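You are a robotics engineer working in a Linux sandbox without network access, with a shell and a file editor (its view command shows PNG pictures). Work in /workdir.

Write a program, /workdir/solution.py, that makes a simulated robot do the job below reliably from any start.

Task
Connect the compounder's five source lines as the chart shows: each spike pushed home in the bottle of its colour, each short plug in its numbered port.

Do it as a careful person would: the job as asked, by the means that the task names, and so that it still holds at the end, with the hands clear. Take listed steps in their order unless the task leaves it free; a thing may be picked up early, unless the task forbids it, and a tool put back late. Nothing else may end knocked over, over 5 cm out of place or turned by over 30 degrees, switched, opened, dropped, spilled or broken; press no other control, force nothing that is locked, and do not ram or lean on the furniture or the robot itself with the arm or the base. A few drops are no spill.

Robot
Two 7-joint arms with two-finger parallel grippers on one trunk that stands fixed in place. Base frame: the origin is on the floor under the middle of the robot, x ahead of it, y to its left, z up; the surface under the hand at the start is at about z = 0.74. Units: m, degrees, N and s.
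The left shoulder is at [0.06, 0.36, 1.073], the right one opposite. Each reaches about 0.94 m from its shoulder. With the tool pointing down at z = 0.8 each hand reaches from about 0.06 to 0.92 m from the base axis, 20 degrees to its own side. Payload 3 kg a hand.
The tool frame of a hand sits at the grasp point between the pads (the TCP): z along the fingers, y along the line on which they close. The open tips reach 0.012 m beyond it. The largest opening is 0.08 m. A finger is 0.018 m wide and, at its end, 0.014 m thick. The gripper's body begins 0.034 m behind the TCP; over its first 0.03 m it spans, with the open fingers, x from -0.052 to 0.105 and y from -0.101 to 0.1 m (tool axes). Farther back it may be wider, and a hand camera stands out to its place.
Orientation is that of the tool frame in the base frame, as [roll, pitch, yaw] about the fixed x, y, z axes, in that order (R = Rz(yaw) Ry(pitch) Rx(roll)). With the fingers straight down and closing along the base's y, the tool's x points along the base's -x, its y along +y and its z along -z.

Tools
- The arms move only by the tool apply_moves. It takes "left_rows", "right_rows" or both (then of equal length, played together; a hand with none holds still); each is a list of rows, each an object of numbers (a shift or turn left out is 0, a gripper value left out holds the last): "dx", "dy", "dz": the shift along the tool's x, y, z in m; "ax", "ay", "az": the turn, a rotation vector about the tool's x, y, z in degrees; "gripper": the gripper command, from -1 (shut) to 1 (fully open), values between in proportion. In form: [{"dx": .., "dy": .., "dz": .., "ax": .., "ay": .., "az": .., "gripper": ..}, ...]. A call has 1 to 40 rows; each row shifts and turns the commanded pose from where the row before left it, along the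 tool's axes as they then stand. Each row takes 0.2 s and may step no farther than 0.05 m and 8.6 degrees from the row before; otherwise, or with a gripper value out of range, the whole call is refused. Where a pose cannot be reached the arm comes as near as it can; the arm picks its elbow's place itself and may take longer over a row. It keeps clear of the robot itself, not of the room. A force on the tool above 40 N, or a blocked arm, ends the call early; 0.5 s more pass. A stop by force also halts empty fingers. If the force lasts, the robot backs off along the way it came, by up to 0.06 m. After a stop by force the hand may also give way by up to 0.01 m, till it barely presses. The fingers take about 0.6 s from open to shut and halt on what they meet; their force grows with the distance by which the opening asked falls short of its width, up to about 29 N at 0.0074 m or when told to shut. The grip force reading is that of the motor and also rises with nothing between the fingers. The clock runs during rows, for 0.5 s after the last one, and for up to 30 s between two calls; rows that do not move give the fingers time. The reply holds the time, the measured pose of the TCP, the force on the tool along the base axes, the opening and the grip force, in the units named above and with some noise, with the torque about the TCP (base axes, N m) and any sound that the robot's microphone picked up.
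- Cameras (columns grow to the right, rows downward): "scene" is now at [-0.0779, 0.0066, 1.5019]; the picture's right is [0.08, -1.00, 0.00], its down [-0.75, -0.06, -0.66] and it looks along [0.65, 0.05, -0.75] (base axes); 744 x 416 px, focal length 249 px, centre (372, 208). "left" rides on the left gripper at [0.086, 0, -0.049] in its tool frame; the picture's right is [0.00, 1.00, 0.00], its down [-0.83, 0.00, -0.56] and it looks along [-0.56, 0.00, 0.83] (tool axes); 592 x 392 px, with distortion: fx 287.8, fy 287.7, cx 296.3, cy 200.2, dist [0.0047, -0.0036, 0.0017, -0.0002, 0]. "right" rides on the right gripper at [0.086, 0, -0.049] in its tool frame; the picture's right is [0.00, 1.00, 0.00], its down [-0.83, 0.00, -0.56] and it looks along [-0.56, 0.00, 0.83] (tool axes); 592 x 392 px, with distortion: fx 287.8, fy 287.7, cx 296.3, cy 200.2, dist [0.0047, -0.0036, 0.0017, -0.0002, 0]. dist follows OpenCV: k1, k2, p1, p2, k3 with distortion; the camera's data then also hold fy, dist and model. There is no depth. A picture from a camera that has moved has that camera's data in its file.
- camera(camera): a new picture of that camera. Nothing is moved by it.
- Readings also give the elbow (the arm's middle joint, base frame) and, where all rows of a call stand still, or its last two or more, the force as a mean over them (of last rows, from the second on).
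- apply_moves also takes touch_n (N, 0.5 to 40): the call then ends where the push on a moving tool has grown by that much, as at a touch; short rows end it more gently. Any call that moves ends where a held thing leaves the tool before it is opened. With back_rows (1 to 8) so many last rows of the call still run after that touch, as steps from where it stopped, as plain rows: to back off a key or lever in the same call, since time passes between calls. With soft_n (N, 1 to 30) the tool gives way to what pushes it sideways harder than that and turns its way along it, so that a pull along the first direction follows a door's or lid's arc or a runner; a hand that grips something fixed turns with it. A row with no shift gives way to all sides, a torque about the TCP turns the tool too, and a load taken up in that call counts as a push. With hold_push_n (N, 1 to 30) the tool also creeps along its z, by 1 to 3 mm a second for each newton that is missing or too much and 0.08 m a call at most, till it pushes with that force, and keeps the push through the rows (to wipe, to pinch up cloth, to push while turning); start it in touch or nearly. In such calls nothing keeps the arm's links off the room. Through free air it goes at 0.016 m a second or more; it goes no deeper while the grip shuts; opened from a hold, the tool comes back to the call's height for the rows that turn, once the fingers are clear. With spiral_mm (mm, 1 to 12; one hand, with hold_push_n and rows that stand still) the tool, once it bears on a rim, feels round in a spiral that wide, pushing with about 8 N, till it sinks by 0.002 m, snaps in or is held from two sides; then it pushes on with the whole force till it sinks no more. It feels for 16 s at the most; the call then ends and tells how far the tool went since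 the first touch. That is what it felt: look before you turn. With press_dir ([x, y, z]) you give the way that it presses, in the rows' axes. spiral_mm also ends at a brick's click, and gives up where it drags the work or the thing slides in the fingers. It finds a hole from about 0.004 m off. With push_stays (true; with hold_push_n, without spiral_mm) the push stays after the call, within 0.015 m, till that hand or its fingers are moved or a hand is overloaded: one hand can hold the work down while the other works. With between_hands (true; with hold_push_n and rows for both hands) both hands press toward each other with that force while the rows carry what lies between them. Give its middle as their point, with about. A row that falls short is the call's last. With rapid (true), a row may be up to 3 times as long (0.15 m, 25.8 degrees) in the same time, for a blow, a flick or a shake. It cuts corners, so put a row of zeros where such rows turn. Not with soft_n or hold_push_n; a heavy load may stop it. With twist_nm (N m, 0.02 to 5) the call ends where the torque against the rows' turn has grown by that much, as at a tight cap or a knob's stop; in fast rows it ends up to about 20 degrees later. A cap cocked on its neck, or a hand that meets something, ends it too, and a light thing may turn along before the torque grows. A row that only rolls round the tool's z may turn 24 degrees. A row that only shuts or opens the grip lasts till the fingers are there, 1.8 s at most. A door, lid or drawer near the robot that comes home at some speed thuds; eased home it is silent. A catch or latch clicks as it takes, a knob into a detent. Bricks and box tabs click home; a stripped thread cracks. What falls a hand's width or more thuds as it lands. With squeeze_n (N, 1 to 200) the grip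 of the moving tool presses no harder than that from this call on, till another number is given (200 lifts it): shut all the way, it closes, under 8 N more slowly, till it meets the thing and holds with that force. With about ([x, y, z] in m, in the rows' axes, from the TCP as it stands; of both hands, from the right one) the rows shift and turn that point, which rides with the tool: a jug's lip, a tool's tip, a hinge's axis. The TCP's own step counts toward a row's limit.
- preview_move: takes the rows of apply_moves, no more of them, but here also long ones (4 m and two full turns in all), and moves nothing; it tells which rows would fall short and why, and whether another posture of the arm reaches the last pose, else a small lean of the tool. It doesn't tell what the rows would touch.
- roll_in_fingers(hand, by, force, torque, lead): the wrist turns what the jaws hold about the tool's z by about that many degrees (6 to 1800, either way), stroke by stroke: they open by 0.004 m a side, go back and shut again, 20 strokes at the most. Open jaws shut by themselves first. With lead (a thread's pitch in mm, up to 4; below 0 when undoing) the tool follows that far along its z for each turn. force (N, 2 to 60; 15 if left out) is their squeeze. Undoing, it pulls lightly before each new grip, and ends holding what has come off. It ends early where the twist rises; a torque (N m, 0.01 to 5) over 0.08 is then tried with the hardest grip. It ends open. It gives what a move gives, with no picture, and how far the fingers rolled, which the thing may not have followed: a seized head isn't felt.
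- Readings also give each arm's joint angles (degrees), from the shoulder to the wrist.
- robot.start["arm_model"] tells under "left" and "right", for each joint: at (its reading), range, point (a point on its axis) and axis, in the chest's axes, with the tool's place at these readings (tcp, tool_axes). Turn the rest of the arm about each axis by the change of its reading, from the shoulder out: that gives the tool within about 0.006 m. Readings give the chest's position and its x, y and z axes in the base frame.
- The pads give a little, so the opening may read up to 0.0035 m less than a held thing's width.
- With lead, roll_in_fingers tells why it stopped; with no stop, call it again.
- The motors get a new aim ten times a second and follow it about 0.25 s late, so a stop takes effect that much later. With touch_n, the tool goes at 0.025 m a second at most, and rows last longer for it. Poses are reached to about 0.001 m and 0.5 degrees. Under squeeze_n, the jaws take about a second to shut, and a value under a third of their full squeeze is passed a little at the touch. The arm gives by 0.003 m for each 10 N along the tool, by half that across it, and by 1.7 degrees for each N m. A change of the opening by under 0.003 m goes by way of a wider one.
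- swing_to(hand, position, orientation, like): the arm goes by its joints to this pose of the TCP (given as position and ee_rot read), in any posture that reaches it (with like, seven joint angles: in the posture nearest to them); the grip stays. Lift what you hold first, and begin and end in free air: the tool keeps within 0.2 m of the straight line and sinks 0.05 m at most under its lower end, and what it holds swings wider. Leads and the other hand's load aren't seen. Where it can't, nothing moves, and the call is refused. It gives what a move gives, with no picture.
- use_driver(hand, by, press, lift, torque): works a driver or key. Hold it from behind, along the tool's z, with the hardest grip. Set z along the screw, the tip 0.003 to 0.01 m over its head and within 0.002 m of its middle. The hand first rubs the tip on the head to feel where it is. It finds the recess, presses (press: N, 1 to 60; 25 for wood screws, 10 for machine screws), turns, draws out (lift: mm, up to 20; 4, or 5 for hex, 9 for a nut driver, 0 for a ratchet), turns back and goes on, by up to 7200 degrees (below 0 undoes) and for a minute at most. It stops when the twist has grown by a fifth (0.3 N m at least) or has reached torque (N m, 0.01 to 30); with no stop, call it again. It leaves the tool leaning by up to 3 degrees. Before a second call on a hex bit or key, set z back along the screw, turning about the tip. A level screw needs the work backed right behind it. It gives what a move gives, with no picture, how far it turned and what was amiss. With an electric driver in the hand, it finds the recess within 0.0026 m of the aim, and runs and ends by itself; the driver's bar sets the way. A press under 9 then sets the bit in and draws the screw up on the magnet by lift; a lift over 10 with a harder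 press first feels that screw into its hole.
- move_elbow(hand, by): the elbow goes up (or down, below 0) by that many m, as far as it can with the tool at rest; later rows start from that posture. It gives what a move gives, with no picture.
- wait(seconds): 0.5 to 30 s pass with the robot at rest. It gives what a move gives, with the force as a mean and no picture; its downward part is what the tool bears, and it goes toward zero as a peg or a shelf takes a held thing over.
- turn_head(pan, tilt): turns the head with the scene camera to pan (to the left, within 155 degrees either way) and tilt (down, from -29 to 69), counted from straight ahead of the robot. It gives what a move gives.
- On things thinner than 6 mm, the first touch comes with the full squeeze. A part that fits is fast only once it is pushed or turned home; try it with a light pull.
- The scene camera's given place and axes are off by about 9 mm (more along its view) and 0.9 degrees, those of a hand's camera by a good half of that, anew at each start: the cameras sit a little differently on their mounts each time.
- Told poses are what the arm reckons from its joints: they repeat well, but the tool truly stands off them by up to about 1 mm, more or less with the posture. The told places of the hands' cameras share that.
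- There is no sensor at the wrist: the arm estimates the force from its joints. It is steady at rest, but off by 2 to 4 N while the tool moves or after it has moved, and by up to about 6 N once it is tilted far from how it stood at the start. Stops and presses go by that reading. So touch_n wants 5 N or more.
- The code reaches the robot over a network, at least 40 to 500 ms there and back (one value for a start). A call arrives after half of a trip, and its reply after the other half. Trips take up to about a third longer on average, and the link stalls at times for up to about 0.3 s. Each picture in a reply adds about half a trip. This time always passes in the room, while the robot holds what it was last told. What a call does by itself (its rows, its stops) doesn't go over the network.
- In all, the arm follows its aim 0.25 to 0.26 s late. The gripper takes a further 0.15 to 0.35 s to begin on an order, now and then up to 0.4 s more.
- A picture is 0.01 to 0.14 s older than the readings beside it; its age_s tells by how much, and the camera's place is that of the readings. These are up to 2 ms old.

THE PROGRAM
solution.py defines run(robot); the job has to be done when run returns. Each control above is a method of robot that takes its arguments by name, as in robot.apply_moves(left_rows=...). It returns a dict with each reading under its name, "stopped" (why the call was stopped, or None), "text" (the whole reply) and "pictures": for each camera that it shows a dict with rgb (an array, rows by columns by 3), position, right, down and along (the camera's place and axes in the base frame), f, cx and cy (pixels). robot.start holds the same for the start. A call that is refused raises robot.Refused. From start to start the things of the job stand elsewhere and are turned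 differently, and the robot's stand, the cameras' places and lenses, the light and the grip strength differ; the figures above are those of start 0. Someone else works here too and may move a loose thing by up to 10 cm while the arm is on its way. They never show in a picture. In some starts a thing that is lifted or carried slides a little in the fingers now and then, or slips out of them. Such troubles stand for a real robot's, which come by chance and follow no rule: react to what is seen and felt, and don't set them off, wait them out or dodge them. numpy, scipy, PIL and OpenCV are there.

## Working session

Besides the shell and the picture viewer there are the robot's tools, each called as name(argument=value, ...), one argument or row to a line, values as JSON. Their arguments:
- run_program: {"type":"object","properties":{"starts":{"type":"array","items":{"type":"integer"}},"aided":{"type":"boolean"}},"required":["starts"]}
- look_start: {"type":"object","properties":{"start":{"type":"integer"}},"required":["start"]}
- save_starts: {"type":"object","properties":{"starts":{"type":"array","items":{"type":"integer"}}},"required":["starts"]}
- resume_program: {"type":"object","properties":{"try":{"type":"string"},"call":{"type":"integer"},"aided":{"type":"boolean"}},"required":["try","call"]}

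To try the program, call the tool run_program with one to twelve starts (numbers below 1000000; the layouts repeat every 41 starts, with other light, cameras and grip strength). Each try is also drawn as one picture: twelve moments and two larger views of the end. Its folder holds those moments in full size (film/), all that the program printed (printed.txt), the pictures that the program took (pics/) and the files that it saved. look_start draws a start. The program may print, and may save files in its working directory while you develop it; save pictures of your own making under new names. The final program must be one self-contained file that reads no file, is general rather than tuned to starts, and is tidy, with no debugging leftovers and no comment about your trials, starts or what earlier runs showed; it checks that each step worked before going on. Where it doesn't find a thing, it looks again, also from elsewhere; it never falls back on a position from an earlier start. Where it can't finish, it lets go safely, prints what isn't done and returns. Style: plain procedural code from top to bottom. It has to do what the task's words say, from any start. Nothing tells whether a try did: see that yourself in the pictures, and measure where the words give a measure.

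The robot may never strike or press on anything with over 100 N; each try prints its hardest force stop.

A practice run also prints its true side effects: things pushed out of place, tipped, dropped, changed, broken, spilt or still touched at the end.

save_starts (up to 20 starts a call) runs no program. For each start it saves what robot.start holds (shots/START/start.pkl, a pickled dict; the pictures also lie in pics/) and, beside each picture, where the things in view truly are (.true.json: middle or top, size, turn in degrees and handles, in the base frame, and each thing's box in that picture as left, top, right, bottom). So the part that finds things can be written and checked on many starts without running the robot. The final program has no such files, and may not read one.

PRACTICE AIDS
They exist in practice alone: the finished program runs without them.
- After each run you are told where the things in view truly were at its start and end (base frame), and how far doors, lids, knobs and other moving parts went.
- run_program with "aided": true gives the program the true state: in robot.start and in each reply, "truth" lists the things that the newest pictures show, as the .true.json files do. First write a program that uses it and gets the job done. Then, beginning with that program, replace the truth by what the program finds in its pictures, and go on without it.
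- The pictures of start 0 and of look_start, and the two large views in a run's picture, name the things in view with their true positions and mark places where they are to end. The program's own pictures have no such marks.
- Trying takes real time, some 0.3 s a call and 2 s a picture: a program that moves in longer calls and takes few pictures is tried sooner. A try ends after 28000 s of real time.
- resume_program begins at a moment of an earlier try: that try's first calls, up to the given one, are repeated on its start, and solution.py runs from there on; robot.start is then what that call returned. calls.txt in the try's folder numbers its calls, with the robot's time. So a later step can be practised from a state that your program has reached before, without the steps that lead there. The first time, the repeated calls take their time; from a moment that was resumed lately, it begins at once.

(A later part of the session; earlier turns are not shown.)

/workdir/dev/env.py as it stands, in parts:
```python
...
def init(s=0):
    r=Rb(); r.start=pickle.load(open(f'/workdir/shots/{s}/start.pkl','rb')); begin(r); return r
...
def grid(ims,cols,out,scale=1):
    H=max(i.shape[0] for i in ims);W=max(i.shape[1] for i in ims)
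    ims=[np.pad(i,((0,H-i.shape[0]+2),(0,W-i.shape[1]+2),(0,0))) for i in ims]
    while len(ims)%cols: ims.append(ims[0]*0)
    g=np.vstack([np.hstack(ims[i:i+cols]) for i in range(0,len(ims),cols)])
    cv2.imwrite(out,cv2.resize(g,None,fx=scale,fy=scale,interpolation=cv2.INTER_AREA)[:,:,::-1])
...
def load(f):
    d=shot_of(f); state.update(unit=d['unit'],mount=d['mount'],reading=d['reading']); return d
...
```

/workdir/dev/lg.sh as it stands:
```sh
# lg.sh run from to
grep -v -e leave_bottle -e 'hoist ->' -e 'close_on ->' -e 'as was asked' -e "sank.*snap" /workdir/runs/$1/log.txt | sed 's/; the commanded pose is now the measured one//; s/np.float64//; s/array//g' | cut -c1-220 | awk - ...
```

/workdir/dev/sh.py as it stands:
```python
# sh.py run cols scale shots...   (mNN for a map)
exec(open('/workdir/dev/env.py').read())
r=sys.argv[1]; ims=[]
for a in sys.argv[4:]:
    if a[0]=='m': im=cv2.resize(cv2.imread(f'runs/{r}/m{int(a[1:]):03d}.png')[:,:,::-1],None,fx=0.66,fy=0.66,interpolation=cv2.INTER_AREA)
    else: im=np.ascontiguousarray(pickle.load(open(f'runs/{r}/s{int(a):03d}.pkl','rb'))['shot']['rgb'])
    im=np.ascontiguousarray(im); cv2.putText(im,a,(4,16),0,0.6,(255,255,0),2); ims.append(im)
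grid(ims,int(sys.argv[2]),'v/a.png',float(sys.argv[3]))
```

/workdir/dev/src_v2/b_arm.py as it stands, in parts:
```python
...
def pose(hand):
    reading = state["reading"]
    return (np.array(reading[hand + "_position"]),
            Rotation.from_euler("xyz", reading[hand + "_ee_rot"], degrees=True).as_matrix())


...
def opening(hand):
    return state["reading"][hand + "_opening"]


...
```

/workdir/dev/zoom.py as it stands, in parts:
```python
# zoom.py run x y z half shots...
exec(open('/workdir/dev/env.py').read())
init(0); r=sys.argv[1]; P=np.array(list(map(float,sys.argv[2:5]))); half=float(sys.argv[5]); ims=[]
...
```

run_program(
  starts=[1,17,16,3],
  aided=true,
)

```text
start 1: the program crashed; ended at 698 s after 306 calls; force stops 0; side effects: none; picture: runs/021_start1/film.png
truly, at the start (base frame, m): red source line middle [0.511, -0.294, 0.743]; red line spike middle [0.642, -0.31, 0.747], turned -107.0 degrees; red line plug middle [0.627, -0.351, 0.746], turned -107.0 degrees; yellow source line middle [0.668, 0.277, 0.743]; yellow line spike middle [0.796, 0.305, 0.747], turned -88.0 degrees; yellow line plug middle [0.795, 0.261, 0.746], turned -88.0 degrees; blue source line middle [0.697, -0.281, 0.743]; blue line spike middle [0.814, -0.335, 0.747], turned -125.0 degrees; blue line plug middle [0.79, -0.371, 0.746], turned -125.0 degrees; green source line middle [0.624, -0.199, 0.744]; green line spike middle [0.755, -0.22, 0.747], turned -109.0 degrees; green line plug middle [0.735, -0.26, 0.747], turned -108.0 degrees; purple source line middle [0.523, 0.17, 0.743]; purple line spike middle [0.652, 0.196, 0.747], turned -89.0 degrees; purple line plug middle [0.65, 0.152, 0.746], turned -89.0 degrees; potassium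 bottle middle [0.722, 0.088, 0.814], turned -92.0 degrees
truly, at the end (base frame, m): red source line middle [0.408, -0.016, 0.747]; red line spike middle [0.325, 0.144, 0.747], turned 10.0 degrees; red line plug middle [0.587, -0.023, 0.772], turned -91.0 degrees; yellow source line middle [0.481, 0.082, 0.752]; yellow line spike middle [0.356, 0.16, 0.747], turned 35.0 degrees; yellow line plug middle [0.59, 0.091, 0.772], turned 89.0 degrees; blue source line middle [0.485, -0.114, 0.769]; blue line spike middle [0.336, -0.158, 0.747], turned 111.0 degrees; blue line plug middle [0.585, -0.137, 0.772], turned -92.0 degrees; green source line middle [0.624, -0.201, 0.743]; green line spike middle [0.755, -0.22, 0.747], turned -109.0 degrees; purple source line middle [0.438, -0.038, 0.75]; purple line spike middle [0.426, -0.173, 0.747], turned 23.0 degrees; purple line plug middle [0.586, -0.08, 0.772], turned 88.0 degrees; red vial cup middle [0.575, 0.855, 0.752], turned 90.0 degrees; batch carousel middle [0.64, 0.69, 0.764], turned -90.0 degrees
Setback: the purple plug did not go in.
Setback: the purple plug did not go in.
Traceback (most recent call last):
  File "solution.py", line 1499, in run
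    connect_lines()
    ~~~~~~~~~~~~~^^
  File "solution.py", line 1485, in connect_lines
    worked = attempt(work_on, colour, kind)
  File "solution.py", line 1575, in attempt
    ok=_attempt(step,*a)
  File "solution.py", line 1472, in attempt
    step(*arguments)
    ~~~~^^^^^^^^^^^^
  File "solution.py", line 1545, in g
    try: r=f(*a,**k)
           ~^^^^^^^^
  File "solution.py", line 1464, in work_on
    seat_plug(hand, colour)
    ~~~~~~~~~^^^^^^^^^^^^^^
  File "solution.py", line 1560, in seat_plug
    _seat_plug(hand,colour); l=state['lines'].get(colour)
    ~~~~~~~~~~^^^^^^^^^^^^^
  File "solution.py", line 1333, in seat_plug
    look_back(hand, route[len(route) // 4], source)
    ~~~~~~~~~^^^^^^^^^^^^^^^^^^^^^^^^^^^^^^^^^^^^^^
  File "solution.py", line 1247, in look_back
    survey(hand, at_height(source, TABLE))
    ~~~~~~^^^^^^^^^^^^^^^^^^^^^^^^^^^^^^^^
  File "solution.py", line 807, in survey
    hand = HANDS[target[1] < 0.0]
           ~~~~~^^^^^^^^^^^^^^^^^
TypeError: tuple indices must be integers or slices, not numpy.bool

start 17: the program ran to its end; ended at 1053 s after 544 calls; force stops 0; side effects: none; picture: runs/021_start17/film.png
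truly, at the start (base frame, m): red source line middle [0.525, -0.377, 0.743]; red line spike middle [0.665, -0.364, 0.747], turned -91.0 degrees; red line plug middle [0.641, -0.403, 0.746], turned -86.0 degrees; yellow source line middle [0.539, 0.146, 0.743]; yellow line spike middle [0.661, 0.195, 0.747], turned -78.0 degrees; yellow line plug middle [0.668, 0.151, 0.746], turned -78.0 degrees; blue source line middle [0.513, -0.43, 0.744]; blue line spike middle [0.628, -0.475, 0.747], turned -123.0 degrees; blue line plug middle [0.624, -0.505, 0.746], turned -119.0 degrees; green source line middle [0.657, -0.262, 0.743]; green line spike middle [0.787, -0.282, 0.747], turned -109.0 degrees; green line plug middle [0.771, -0.323, 0.746], turned -109.0 degrees; purple source line middle [0.648, 0.105, 0.743]; purple line spike middle [0.758, 0.176, 0.747], turned -67.0 degrees; purple line plug middle [0.773, 0.135, 0.746], turned -67.0 degrees; nutrition compounder middle [0.696, -0.071, 0.771], turned -104.0 degrees
truly, at the end (base frame, m): red source line middle [0.514, -0.067, 0.749]; red line spike middle [0.384, -0.139, 0.748], turned -52.0 degrees; red line plug middle [0.606, -0.046, 0.772], turned -106.0 degrees; yellow source line middle [0.508, 0.084, 0.753]; yellow line spike middle [0.353, 0.15, 0.747], turned 51.0 degrees; yellow line plug middle [0.638, 0.063, 0.772], turned 74.0 degrees; blue source line middle [0.481, -0.068, 0.754]; blue line spike middle [0.523, -0.174, 0.747], turned 38.0 degrees; blue line plug middle [0.574, -0.156, 0.771], turned 73.0 degrees; green source line middle [0.5, 0.036, 0.75]; green line spike middle [0.386, -0.068, 0.747], turned 129.0 degrees; green line plug middle [0.622, 0.008, 0.772], turned -106.0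 degrees; purple source line middle [0.582, -0.124, 0.832]; purple line spike middle [0.701, -0.193, 0.873], turned -102.0 degrees; purple line plug middle [0.417, -0.018, 0.75], turned -128.0 degrees; pump rotor middle [0.455, -0.792, 0.759], turned -70.0 degrees
Setback: the green plug did not go in.
Setback: the purple line cannot be taken where it lies.
Setback: the purple line cannot be taken where it lies.
Setback: the purple line cannot be taken where it lies.
Setback: the purple line cannot be taken where it lies.
Setback: the purple line cannot be taken where it lies.
Setback: the purple line cannot be taken where it lies.
Setback: the purple line cannot be taken where it lies.
Setback: the purple line cannot be taken where it lies.
Setback: the purple line cannot be taken where it lies.
Setback: the purple line cannot be taken where it lies.
Setback: the purple line cannot be taken where it lies.
Setback: the purple line cannot be taken where it lies.
Not done: the purple plug is not seated.
Not done: the yellow spike is not seated.
Not done: the green spike is not seated.
Not done: the red spike is not seated.
Not done: the purple spike is not seated.
Not done: the blue spike is not seated.

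start 16: the program crashed; ended at 401 s after 210 calls; force stops 0; side effects: none; picture: runs/021_start16/film.png
truly, at the start (base frame, m): red source line middle [0.751, -0.179, 0.743]; red line spike middle [0.881, -0.159, 0.747], turned -91.0 degrees; red line plug middle [0.878, -0.203, 0.746], turned -91.0 degrees; yellow source line middle [0.596, 0.447, 0.743]; yellow line spike middle [0.727, 0.447, 0.747], turned -100.0 degrees; yellow line plug middle [0.717, 0.404, 0.746], turned -100.0 degrees; blue source line middle [0.643, -0.252, 0.743]; blue line spike middle [0.774, -0.239, 0.747], turned -94.0 degrees; blue line plug middle [0.768, -0.283, 0.746], turned -94.0 degrees; green source line middle [0.732, -0.05, 0.743]; green line spike middle [0.863, -0.078, 0.747], turned -125.0 degrees; green line plug middle [0.836, -0.112, 0.746], turned -125.0 degrees; purple source line middle [0.609, 0.376, 0.743]; purple line spike middle [0.739, 0.358, 0.747], turned -108.0 degrees; purple line plug middle [0.723, 0.317, 0.746], turned -108.0 degrees; potassium bottle middle [0.783, 0.243, 0.814], turned -94.0 degrees
truly, at the end (base frame, m): red source line middle [0.49, 0.12, 0.765]; red line spike middle [0.407, -0.043, 0.748], turned -33.0 degrees; red line plug middle [0.642, 0.14, 0.772], turned 86.0 degrees; yellow source line middle [0.507, 0.213, 0.747]; yellow line spike middle [0.488, 0.35, 0.747], turned -15.0 degrees; blue source line middle [0.521, 0.015, 0.752]; blue line spike middle [0.406, -0.083, 0.747], turned -32.0 degrees; blue line plug middle [0.633, 0.026, 0.772], turned -94.0 degrees; green source line middle [0.665, -0.148, 0.743]; green line spike middle [0.839, -0.087, 0.747], turned -87.0 degrees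; green line plug middle [0.622, -0.316, 0.746], turned 156.0 degrees; purple source line middle [0.455, 0.135, 0.75]; purple line spike middle [0.38, 0.316, 0.747], turned 7.0 degrees; purple line plug middle [0.638, 0.083, 0.772], turned -94.0 degrees; phosphate bottle middle [0.766, 0.016, 0.814], turned -94.0 degrees; magnesium bottle middle [0.77, 0.073, 0.814], turned -94.0 degrees
Traceback (most recent call last):
  File "solution.py", line 1499, in run
    connect_lines()
    ~~~~~~~~~~~~~^^
  File "solution.py", line 1485, in connect_lines
    worked = attempt(work_on, colour, kind)
  File "solution.py", line 1575, in attempt
    ok=_attempt(step,*a)
  File "solution.py", line 1472, in attempt
    step(*arguments)
    ~~~~^^^^^^^^^^^^
  File "solution.py", line 1545, in g
    try: r=f(*a,**k)
           ~^^^^^^^^
  File "solution.py", line 1460, in work_on
    free_line(colour)
    ~~~~~~~~~^^^^^^^^
  File "solution.py", line 1545, in g
    try: r=f(*a,**k)
           ~^^^^^^^^
  File "solution.py", line 1221, in free_line
    look_back(hand, (source + goal) / 2, source)
    ~~~~~~~~~^^^^^^^^^^^^^^^^^^^^^^^^^^^^^^^^^^^
  File "solution.py", line 1247, in look_back
    survey(hand, at_height(source, TABLE))
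    ~~~~~~^^^^^^^^^^^^^^^^^^^^^^^^^^^^^^^^
  File "solution.py", line 807, in survey
    hand = HANDS[target[1] < 0.0]
           ~~~~~^^^^^^^^^^^^^^^^^
TypeError: tuple indices must be integers or slices, not numpy.bool

start 3: the program crashed; ended at 218 s after 106 calls; force stops 0; side effects: none; picture: runs/021_start3/film.png
truly, at the start (base frame, m): red source line middle [0.774, -0.314, 0.745]; red line spike middle [0.898, -0.269, 0.747], turned -82.0 degrees; red line plug middle [0.902, -0.313, 0.746], turned -82.0 degrees; yellow source line middle [0.62, 0.343, 0.743]; yellow line spike middle [0.748, 0.312, 0.747], turned -113.0 degrees; yellow line plug middle [0.728, 0.273, 0.746], turned -113.0 degrees; blue source line middle [0.763, -0.455, 0.743]; blue line spike middle [0.871, -0.38, 0.747], turned -65.0 degrees; blue line plug middle [0.887, -0.421, 0.746], turned -65.0 degrees; green source line middle [0.69, -0.306, 0.743]; green line spike middle [0.796, -0.228, 0.747], turned -64.0 degrees; green line plug middle [0.813, -0.269, 0.746], turned -64.0 degrees; purple source line middle [0.641, 0.177, 0.743]; purple line spike middle [0.763, 0.225, 0.747], turned -78.0 degrees; purple line plug middle [0.77, 0.182, 0.746], turned -78.0 degrees; potassium bottle middle [0.764, 0.093, 0.814], turned -94.0 degrees
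truly, at the end (base frame, m): red source line middle [0.451, -0.199, 0.745]; red line spike middle [0.478, -0.36, 0.747], turned 20.0 degrees; red line plug middle [0.597, -0.194, 0.747], turned 75.0 degrees; yellow source line middle [0.497, 0.048, 0.747]; yellow line spike middle [0.465, 0.179, 0.747], turned -10.0 degrees; yellow line plug middle [0.632, 0.102, 0.772], turned -94.0 degrees; blue source line middle [0.763, -0.455, 0.743]; blue line spike middle [0.871, -0.38, 0.747], turned -65.0 degrees; green source line middle [0.507, -0.063, 0.747]; green line spike middle [0.327, -0.124, 0.747], turned 103.0 degrees; purple source line middle [0.641, 0.177, 0.743]; purple line spike middle [0.763, 0.225, 0.747], turned -78.0 degrees; purple line plug middle [0.77, 0.182, 0.746], turned -78.0 degrees; red vial cup middle [0.625, 0.855, 0.752], turned 90.0 degrees; batch carousel middle [0.69, 0.69, 0.764], turned -90.0 degrees; nutrition compounder middle [0.712, -0.018, 0.771], turned -94.0 degrees
Traceback (most recent call last):
  File "solution.py", line 1499, in run
    connect_lines()
    ~~~~~~~~~~~~~^^
  File "solution.py", line 1485, in connect_lines
    worked = attempt(work_on, colour, kind)
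  File "solution.py", line 1575, in attempt
    ok=_attempt(step,*a)
  File "solution.py", line 1472, in attempt
    step(*arguments)
    ~~~~^^^^^^^^^^^^
  File "solution.py", line 1545, in g
    try: r=f(*a,**k)
           ~^^^^^^^^
  File "solution.py", line 1464, in work_on
    seat_plug(hand, colour)
    ~~~~~~~~~^^^^^^^^^^^^^^
  File "solution.py", line 1560, in seat_plug
    _seat_plug(hand,colour); l=state['lines'].get(colour)
    ~~~~~~~~~~^^^^^^^^^^^^^
  File "solution.py", line 1333, in seat_plug
    look_back(hand, route[len(route) // 4], source)
    ~~~~~~~~~^^^^^^^^^^^^^^^^^^^^^^^^^^^^^^^^^^^^^^
  File "solution.py", line 1247, in look_back
    survey(hand, at_height(source, TABLE))
    ~~~~~~^^^^^^^^^^^^^^^^^^^^^^^^^^^^^^^^
  File "solution.py", line 807, in survey
    hand = HANDS[target[1] < 0.0]
           ~~~~~^^^^^^^^^^^^^^^^^
TypeError: tuple indices must be integers or slices, not numpy.bool
```

```bash
cd /workdir; sed -i 's/hand = HANDS\[target\[1\] < 0.0\]/hand = "left" if target[1] > 0.0 else "right"/' src/d_map.py; sh dev/lg.sh 021_start1 150 700 | grep -v elbow; echo; sh dev/lg.sh 021_start17 0 620 | grep -v elbow;
```

```text
(22) [167]    grasp left [0.4111 0.2733] -120 0.023 err -1.7 -1.3 -0 z 0.747 tilt 90
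[174]    closed 0.0135 0.7545
[174]    route [0.2984 0.283  1.22  ] 283.0 spike at [0.2937 0.3025]
(23) [189]    NOT SEEN open yellow plug
(24) [192]    housing 0.95 [0. 0.] 0.0
[203]    pushed yellow plug [ 0.0012 -0.0017 -0.0007] ['heard: snap'] 6
(25) (26) [222]    landed [-0.161 -0.04 ] 22 graspable
[222] work_on red plug
[222] shift_line red plug
(27) [234]    grasp right [ 0.4215 -0.2737] 75 0.022 
[244]    closed 0.0027 0.7534
[244]    cable_route -> (([ 0.4217, -0.2898,  1.0583]), ([ 0.3838, -0.0748,  0.77  ]), (370.0))
(28) [262] work_on red plug
(29) [279]    grasp left [ 0.3661 -0.2747] -80 0.023 err -2.3 0.8 0 z 0.746 tilt 90
[286]    closed 0.0135 0.7536
[286]    route [0.2788 0.1234 1.22  ] 268.0 spike at [0.2793 0.1434]
(30) [304]    NOT SEEN open red plug
(31) [306]    housing 0.99 [0. 0.] 0.0
[316]    pushed red plug [ 0.0003 -0.002  -0.0008] ['heard: snap'] 5
(32) (33) [325]    landed [-0.014 -0.047] 20 graspable
[325] work_on purple plug
[325] shift_line purple plug
(34) [330]    grasp left [0.4313 0.17  ] 285 0.022 
[340]    closed 0.0027 0.7534
[340]    cable_route -> (([0.35  , 0.3   , 1.0616]), ([0.5716, 0.3   , 0.77  ]), (270.0))
(35) (36) [361] work_on purple plug
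(37) [378]    grasp right [0.3686 0.255 ] -180 0.023 err 0.4 -1.0 0 z 0.747 tilt 91
[386]    closed 0.0135 0.7538
[386]    route [ 0.337  -0.3246  1.22  ] 433.0 spike at [ 0.3313 -0.3438]
(38) [404]    NOT SEEN open purple plug
(39) [406]    housing 0.98 [0.8 0. ] 0.0
[430]   FAIL in work_on Setback the purple plug did not go in [ 0.57   -0.0782  0.7787] [  6.6  36.6  20.9 117.7 -23.   29.8  45.1] 0.0117
[430]   SETBACK in g ('purple', 'plug')
[430] tidy_up purple
[440] check_seats
(40) [442]    housing 0.99 [0. 0.] 0.0
[442]    UNEXPECTED open red plug
[442] survey_table
(41) (42) (43) (44) [461] work_on purple plug
[461] shift_line purple plug
(45) [469]    grasp left [0.3607 0.0292] 15 0.023 
[479]    closed 0.0027 0.7534
[479]    cable_route -> (([0.4817, 0.2702, 1.0562]), ([0.4442, 0.4831, 0.77  ]), (370.0))
(46) (47) [502] work_on purple plug
(48) [509]    grasp left [0.5222 0.2995] -88 0.023 err -2.5 -0.4 0 z 0.747 tilt 90
[517]    closed 0.0135 0.7544
[517]    route [0.4314 0.2132 1.22  ] 268.0 spike at [0.4319 0.2332]
(49) [532]    NOT SEEN open purple plug
(50) [534]    housing 0.95 [0. 0.] 0.0
[558]   FAIL in work_on Setback the purple plug did not go in [ 0.5686 -0.0769  0.7793] [49.1 45.6 -9.3 96.6 11.5 39.1 31.9] 0.0117
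[558]   SETBACK in g ('purple', 'plug')
[558] tidy_up purple
[569] check_seats
(51) [571]    housing 0.99 [-0.   0.7] 0.0
[571] survey_table
(54) (55) [594] work_on purple plug
(56) [602]    grasp right [ 0.4043 -0.1665] -30 0.023 err -0.2 1.0 -0 z 0.747 tilt 90
[610]    closed 0.0123 0.7541
[610]    route [ 0.3074 -0.3446  1.22  ] 418.0 spike at [ 0.2969 -0.3616]
(57) [626]    NOT SEEN open purple plug
(58) [628]    housing 0.99 [0. 0.] 0.0
[639]    pushed purple plug [-0.0011 -0.0014  0.0001] ['heard: snap'] 5
(59) [645]    landed [-0.238 -0.005] 52 graspable
[645] work_on blue plug
(60) [653]    grasp right [ 0.7834 -0.3653] -36 0.023 err -1.7 0.9 -0 z 0.746 tilt 90
[661]    closed 0.0135 0.7545
[661]    route [ 0.3    -0.3324  1.22  ] 433.0 spike at [ 0.2943 -0.3516]
(61) [678]    NOT SEEN open blue plug
(62) [680]    housing 0.95 [ 0.8 -0.8] 0.0
[692]    pushed blue plug [-0.0019 -0.0016 -0.0009] ['heard: snap'] 6
(63) [697]   FAIL in work_on TypeError tuple indices must be integers or slices, not numpy.bool [ 0.3499 -0.238   1.0518] [ -7.1 -23.2  22.5 141.5  14.6  90.1   7.8] 0.0801

(1) (2) (3) (4) (5) (6) (7) (8) (9) (10) (11) (12) (13) (14) (15) [62] work_on yellow plug
[62] shift_line yellow plug
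(16) [75]    grasp left [0.4532 0.1186] 300 0.022 
[85]    closed 0.0031 0.7539
[85]    cable_route -> (([0.445 , 0.1287, 1.0684]), ([ 0.3308, -0.0692,  0.77  ]), (-30.0))
(17) [101] work_on yellow plug
(18) (19) (20) (21) [124] shift_line yellow plug
(22) [141]    grasp right [ 0.3257 -0.0725] 150 0.022 
[150]    closed 0.0031 0.7533
[150]    cable_route -> (([ 0.335 , -0.0887,  1.0626]), ([0.4463, 0.1041, 0.77  ]), (150.0))
(23) [169] work_on yellow plug
(24) [188]    grasp left [ 0.3949 -0.0924] -118 0.023 err 2.4 0.8 0 z 0.747 tilt 90
[194]    closed 0.0138 0.7538
[194]    route [0.3183 0.2856 1.22  ] 301.0 spike at [0.3081 0.3028]
(25) [210]    NOT SEEN open yellow plug
(26) [212]    housing 0.95 [ 0.  -0.7] 0.0
[224]    pushed yellow plug [-0.0027  0.0021 -0.0018] ['heard: snap'] 7
(27) (28) [233]    landed [-0.17   0.028] 11 graspable
[233] work_on green plug
[233] shift_line green plug
(29) [249]    grasp right [ 0.7186 -0.3057] 135 0.026 
[258]    closed 0.0029 0.7529
[258]    cable_route -> (([ 0.3783, -0.2298,  1.2392]), ([0.4476, 0.1633, 0.77  ]), (170.0))
(30) (31) [288] work_on green plug
(32) [299]    grasp left [0.496  0.1546] -4 0.023 err -0.9 -1.0 -0 z 0.747 tilt 90
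[306]    closed 0.0137 0.7541
[306]    route [0.3612 0.3066 1.22  ] 301.0 spike at [0.351  0.3238]
(33) [320]    NOT SEEN open green plug
(34) [322]    housing 0.98 [ 0.7 -0. ] 0.0
[338]   FAIL in work_on Setback the green plug did not go in [0.6094 0.0141 0.7727] [ 26.4  43.3   6.2 101.8  -8.5  36.1  23.7] 0.012
[338]   SETBACK in g ('green', 'plug')
[338] tidy_up green
[347] check_seats
(35) [348]    housing 0.99 [ 1.5 -0. ] 0.0
[348] survey_table
(36) (37) (38) (39) [365] work_on green plug
(40) [370]    grasp right [ 0.5378 -0.0464] -32 0.023 err -0.5 -1.5 -0 z 0.746 tilt 90
[376]    closed 0.0136 0.7543
[376]    route [ 0.317  -0.1542  1.22  ] 421.0 spike at [ 0.3073 -0.1716]
(41) [394]    NOT SEEN open green plug
(42) [396]    housing 0.97 [0.8 0. ] 0.0
[407]    pushed green plug [-0.0009  0.0011 -0.0006] ['heard: snap'] 6
(43) (44) [414]    landed [-0.137  0.007] -23 graspable
[414] work_on red plug
(45) [419]    grasp right [ 0.6328 -0.4036] 4 0.023 err -1.2 0.0 0 z 0.746 tilt 90
[425]    closed 0.0137 0.7534
[425]    route [ 0.3266 -0.2658  1.22  ] 421.0 spike at [ 0.3169 -0.2833]
(46) [441]    NOT SEEN open red plug
(47) [442]    housing 0.98 [0. 0.] 0.0
[452]    pushed red plug [-0.0014  0.001  -0.002 ] ['heard: snap'] 5
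(48) (49) [460]    landed [-0.162 -0.02 ] -22 NOT graspable
[460] work_on blue plug
[460] shift_line blue plug
(50) [467]    grasp right [ 0.557 -0.385] 120 0.022 
[476]    closed 0.0029 0.7533
[476]    cable_route -> (([ 0.6677, -0.4664,  1.2239]), ([ 0.3736, -0.2197,  0.77  ]), (410.0))
(51) [497] work_on blue plug
(52) [502]    grasp right [ 0.5597 -0.3564] -50 0.023 err 0.0 -1.1 0 z 0.747 tilt 92
[508]    closed 0.0137 0.7535
[508]    route [ 0.3196 -0.3375  1.22  ] 436.0 spike at [ 0.3147 -0.3569]
(53) [526]    NOT SEEN open blue plug
(54) [528]    housing 0.95 [0. 0.] 0.0
[541]    pushed blue plug [-0.0007  0.0009 -0.0037] ['heard: snap'] 7
(55) (56) [548]    landed [-0.251  0.129] 70 NOT graspable
[548] work_on purple plug
[548] free_line purple
(57) [559]    grasp left [0.7159 0.1563] 225 0.028 
[568]    closed 0.0029 0.7544
[568]    freeing_goal -> [0.5355 0.2602 0.784 ]
(58) [586] check_seats
(59) [589]    housing 0.99 [ 0.8 -0.7] 0.0
[589] work_on purple plug
[589] free_line purple
(60) [593]    grasp left [0.5557 0.134 ] 285 0.022 
[602]    closed 0.0028 0.7539
[602]    freeing_goal -> [0.5438 0.2805 0.784 ]
(61) [614] check_seats
(62) [617]    housing 0.99 [ 0.8 -0.7] 0.0
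[617] work_on purple plug
[617] shift_line purple plug
(63) [620]    grasp left [0.563 0.153] 315 0.022 
```

```bash
cd /workdir; python dev/sh.py 021_start1 3 1.0 23 30 38 49 39 40; cp v/a.png v/b.png; sh dev/lg.sh 021_start17 617 720 | grep -v elbow; python dev/sh.py 021_start17 4 0.8 57 58 60 61 63 64 65 66 m57 m58 m61 m64
```

```text
(62) [617]    housing 0.99 [ 0.8 -0.7] 0.0
[617] work_on purple plug
[617] shift_line purple plug
(63) [620]    grasp left [0.563 0.153] 315 0.022 
[629]    closed 0.0031 0.7539
[629]    cable_route -> (([0.4617, 0.2502, 1.0632]), ([0.423, 0.47 , 0.77 ]), (370.0))
(64) (65) [649] work_on purple plug
(66) [655]    grasp left [0.5044 0.3091] -88 0.023 err 0.8 -0.4 -0 z 0.746 tilt 90
[661]    closed 0.0138 0.7536
[661]    route [0.4202 0.2434 1.22  ] 286.0 spike at [0.4148 0.2627]
(67) [676]    NOT SEEN open purple plug
(68) [678]    housing 0.98 [ 0.8 -0.7] 0.0
[688]    pushed purple plug [-0.0009  0.0014 -0.0009] ['heard: snap'] 5
(69) (70) [695]    landed [-0.021  0.026] 28 graspable
[695] work_on purple spike
(71) [711]    grasp right [0.3936 0.237 ] 134 0.025 err 0.5 1.4 0 z 0.747 tilt 90
[717]    closed 0.0158 0.7534
```

View /workdir/v/b.png

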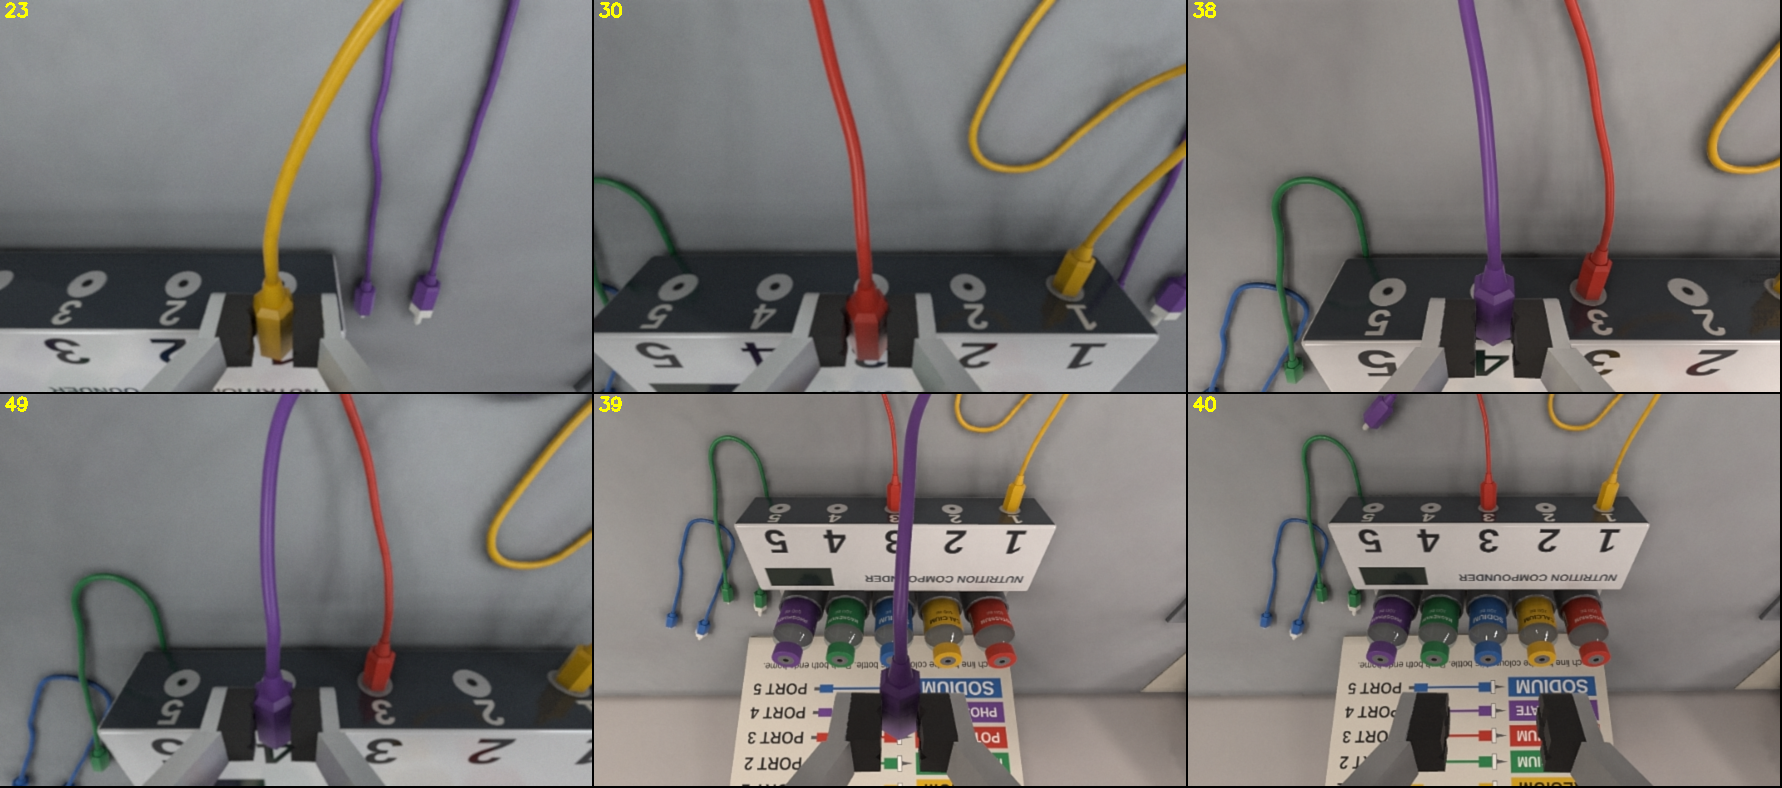

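View /workdir/v/a.png

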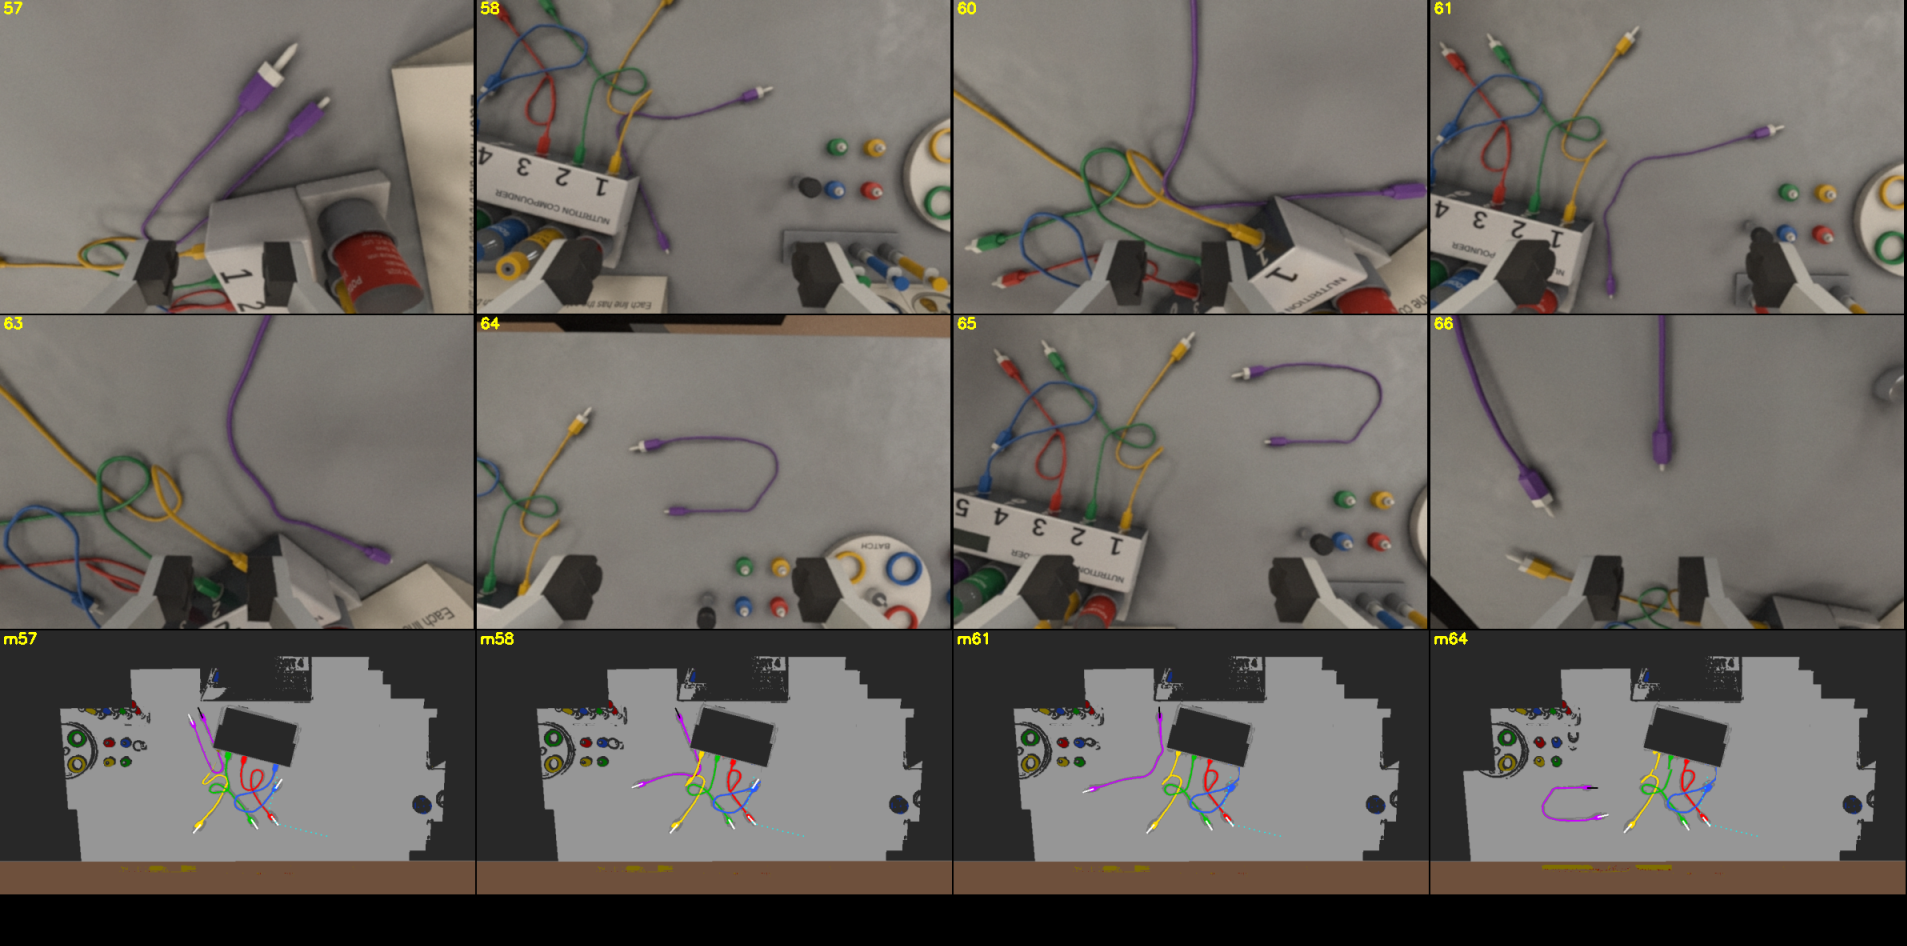

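```bash
cd /workdir; awk '{print}' runs/021_start1/calls.txt | sed -n '160,200p' | cut -c1-200; python - <<'E'
exec(open('/workdir/dev/env.py').read())
init(0); ims=[]
for r,ns in (('021_start1',(23,30,38,49,57,61)),('021_start17',(25,33,41,46,53,67))):
    for n in ns:
        d=load(f'runs/{r}/s{n:03d}.pkl'); s=d['shot']; h=s['camera']; im=cv2.resize(np.ascontiguousarray(s['rgb'][230:392,215:377]),None,fx=2,fy=2,interpolation=cv2.INTER_CUBIC)
        p,o=pose(h); t=[t for t in d['truth'] if 'plug' in t['name'] and np.linalg.norm(np.array(t['centre'])-p)<0.03]
        print(r,n,opening(h),[( (o.T@(np.array(x['centre'])-p)*1e3).round(1),x.get('tilt'),x['yaw']) for x in t])
        cv2.putText(im,str(n),(4,16),0,0.6,(255,255,0),2); ims.append(im)
grid(ims,6,'v/a.png',1)
E
```

```text
160 358.8 s camera
161 360.9 s apply_moves
162 361.2 s camera
163 362.9 s apply_moves
164 366.5 s apply_moves
165 368.8 s swing_to
166 376.5 s apply_moves
167 378.1 s apply_moves
168 378.4 s camera
169 380.5 s apply_moves
170 381.7 s apply_moves
171 384.4 s apply_moves
172 385.8 s apply_moves
173 390.3 s apply_moves
174 396.1 s apply_moves
175 403.6 s apply_moves
176 403.9 s camera
177 405.9 s apply_moves
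178 406.1 s camera
179 408.7 s apply_moves
180 410.3 s apply_moves
181 412.1 s apply_moves
182 429.6 s apply_moves
183 431.1 s apply_moves
184 432.2 s apply_moves
185 433.4 s apply_moves
186 434.8 s apply_moves
187 436.9 s apply_moves
188 438.3 s apply_moves
189 440.1 s apply_moves
190 441.5 s apply_moves
191 441.9 s camera
192 444.7 s apply_moves
193 445.0 s camera
194 448.1 s apply_moves
195 448.4 s camera
196 450.4 s apply_moves
197 454.5 s apply_moves
198 457.7 s apply_moves
199 457.9 s camera
200 461.1 s apply_moves
021_start1 23 0.0132 [(array([-8.2, -0.4,  7.4]), 92, 88.0)]
021_start1 30 0.0135 [(array([-8.9,  0.2,  7.4]), 90, -92.0)]
021_start1 38 0.0117 [(array([-6.5,  0.2, 15. ]), 90, 89.0)]
021_start1 49 0.012 [(array([-8.8, -0.4, 10. ]), 90, 88.0)]
021_start1 57 0.0123 [(array([-7.4,  0.1,  6.1]), 91, 89.0)]
021_start1 61 0.0135 [(array([-7.8, -0.6,  7.8]), 90, -92.0)]
021_start17 25 0.0134 [(array([-5.5,  0.2,  9. ]), 93, 75.0)]
021_start17 33 0.012 [(array([-8.3,  0.5, 12.2]), 90, 75.0)]
021_start17 41 0.0136 [(array([-7.4, -0.2,  7. ]), 91, -105.0)]
021_start17 46 0.0133 [(array([-8.2,  0.1,  8.3]), 91, -104.0)]
021_start17 53 0.0133 [(array([-6.7,  0.5,  8. ]), 91, 76.0)]
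021_start17 67 0.0138 [(array([-6.9,  0. ,  7.5]), 91, 75.0)]
```

View /workdir/v/a.png

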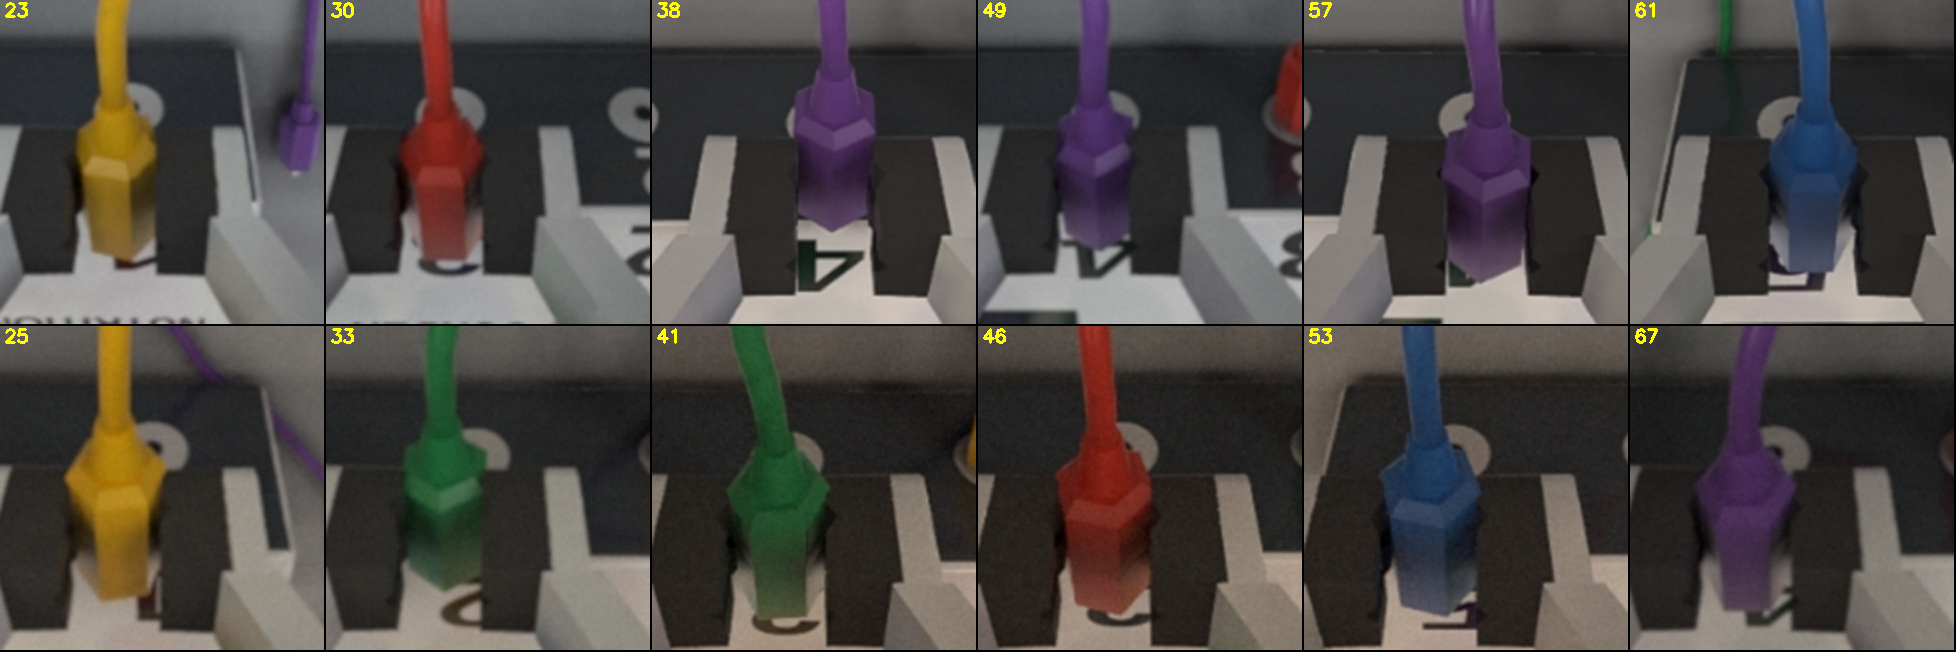

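```bash
cd /workdir; sh dev/lg.sh 021_start17 695 830 | grep -v elbow; python dev/sh.py 021_start17 3 1.0 71 72 73 74 75 m78; sh dev/lg.sh 021_start16 330 500 | grep -v elbow;  sh dev/lg.sh 021_start3 60 500 | grep -v elbow
```

```text
(70) [695]    landed [-0.021  0.026] 28 graspable
[695] work_on purple spike
(71) [711]    grasp right [0.3936 0.237 ] 134 0.025 err 0.5 1.4 0 z 0.747 tilt 90
[717]    closed 0.0158 0.7534
(72) [723]    housing 0.80 [0. 0.] 0.0
[740]    pushed purple spike [-0.0008 -0.0004 -0.0002] ['heard: snap'] 6
[744]    !  ['heard: pop'] [ 0.4831 -0.1067  1.0104] [2.1, 2.2, -1.9]
(73) [751] check_seats
(74) [754]    housing 0.94 [-5.2  0.9] -2.0
[754]    UNEXPECTED open purple plug
[754]    UNEXPECTED open purple spike
[754] survey_table
(75) (76) (77) (78) [773] work_on purple plug
[773] shift_line purple plug
[773]   FAIL in shift_line Setback the purple line cannot be taken where it lies [0.4011 0.1734 1.0528] [  7.8  -9.2  14.5 129.4  12.8  88.   17.6] 0.08
[773]   SETBACK in g ('purple', 'plug')
[773] tidy_up purple
[776] check_seats
(79) [778]    housing 0.95 [0. 0.] -0.5
[778] survey_table
(80) (81) (82) (83) [795] work_on purple plug
[795] shift_line purple plug
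[795]   FAIL in shift_line Setback the purple line cannot be taken where it lies [ 0.4014 -0.2718  1.0527] [ 12.3 -13.9  -1.  134.5   5.4  88.9   9.8] 0.08
[795]   SETBACK in g ('purple', 'plug')
[795] tidy_up purple
[797] check_seats
(84) [800]    housing 0.94 [0.  1.5] -0.5
[800] survey_table
(85) (86) (87) (88) [818] work_on purple plug
[818] shift_line purple plug
[818]   FAIL in shift_line Setback the purple line cannot be taken where it lies [0.4016 0.1702 1.0539] [  9.6  -9.   12.9 129.2  13.2  87.9  18. ] 0.08
[818]   SETBACK in g ('purple', 'plug')
[818] tidy_up purple
[820] check_seats
(89) [822]    housing 0.95 [ 0.7 -0. ] -0.5
[822] survey_table
(90) (91) 
[333]    closed 0.0135 0.7543
[333]    route [ 0.3911 -0.2352  1.22  ] 431.0 spike at [ 0.3845 -0.2541]
(40) [348]    NOT SEEN open blue plug
(41) [350]    housing 0.96 [0.8 0. ] 0.0
[360]    pushed blue plug [-0.0003  0.0003 -0.0003] ['heard: snap'] 5
(42) (43) [366]    landed [-0.185 -0.032] -12 NOT graspable
[366] work_on green plug
[366] free_line green
(44) [373]    grasp right [ 0.803 -0.091] 120 0.031 
[382]    closed 0.0026 0.7533
[382]    freeing_goal -> [ 0.6324 -0.2846  0.784 ]
(45) [401]   FAIL in free_line TypeError tuple indices must be integers or slices, not numpy.bool [ 0.7125 -0.1867  1.0531] [  8.6  48.8   9.3  45.3  -0.3 110.5  16.1] 0.0799
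(15) [61] work_on yellow plug
(16) [74]    grasp left [0.7209 0.2742] -24 0.023 err -0.0 -1.7 -0 z 0.746 tilt 90
[81]    closed 0.0135 0.7538
[81]    route [0.3471 0.3014 1.22  ] 281.0 spike at [0.3433 0.321 ]
(17) [98]    NOT SEEN open yellow plug
(18) [100]    housing 0.93 [0. 0.] 0.0
[111]    pushed yellow plug [-0.      0.0014 -0.0007] ['heard: snap'] 5
(19) (20) [120]    landed [-0.178 -0.084] -21 graspable
[120] work_on red plug
[120] shift_line red plug
(21) [135]    grasp right [ 0.7475 -0.3429] 15 0.022 
[145]    closed 0.0026 0.7531
[145]    cable_route -> (([ 0.5017, -0.4098,  1.1288]), ([ 0.4516, -0.1254,  0.77  ]), (370.0))
(22) (23) [168] work_on green plug
(24) [173]    grasp right [ 0.8059 -0.2723] 26 0.023 err -0.8 0.1 -0 z 0.746 tilt 90
[180]    closed 0.0135 0.7544
[180]    route [ 0.3296 -0.0956  1.22  ] 446.0 spike at [ 0.3282 -0.1155]
(25) [199]    NOT SEEN open green plug
(26) [201]    housing 0.99 [0. 0.] 0.0
[212]    pushed green plug [-0.0006  0.0006 -0.0005] ['heard: snap'] 6
(27) [217]   FAIL in work_on TypeError tuple indices must be integers or slices, not numpy.bool [0.359  0.0055 1.0533] [ -3.1   1.6  46.1 118.7  18.9  83.2  37.2] 0.0798
```

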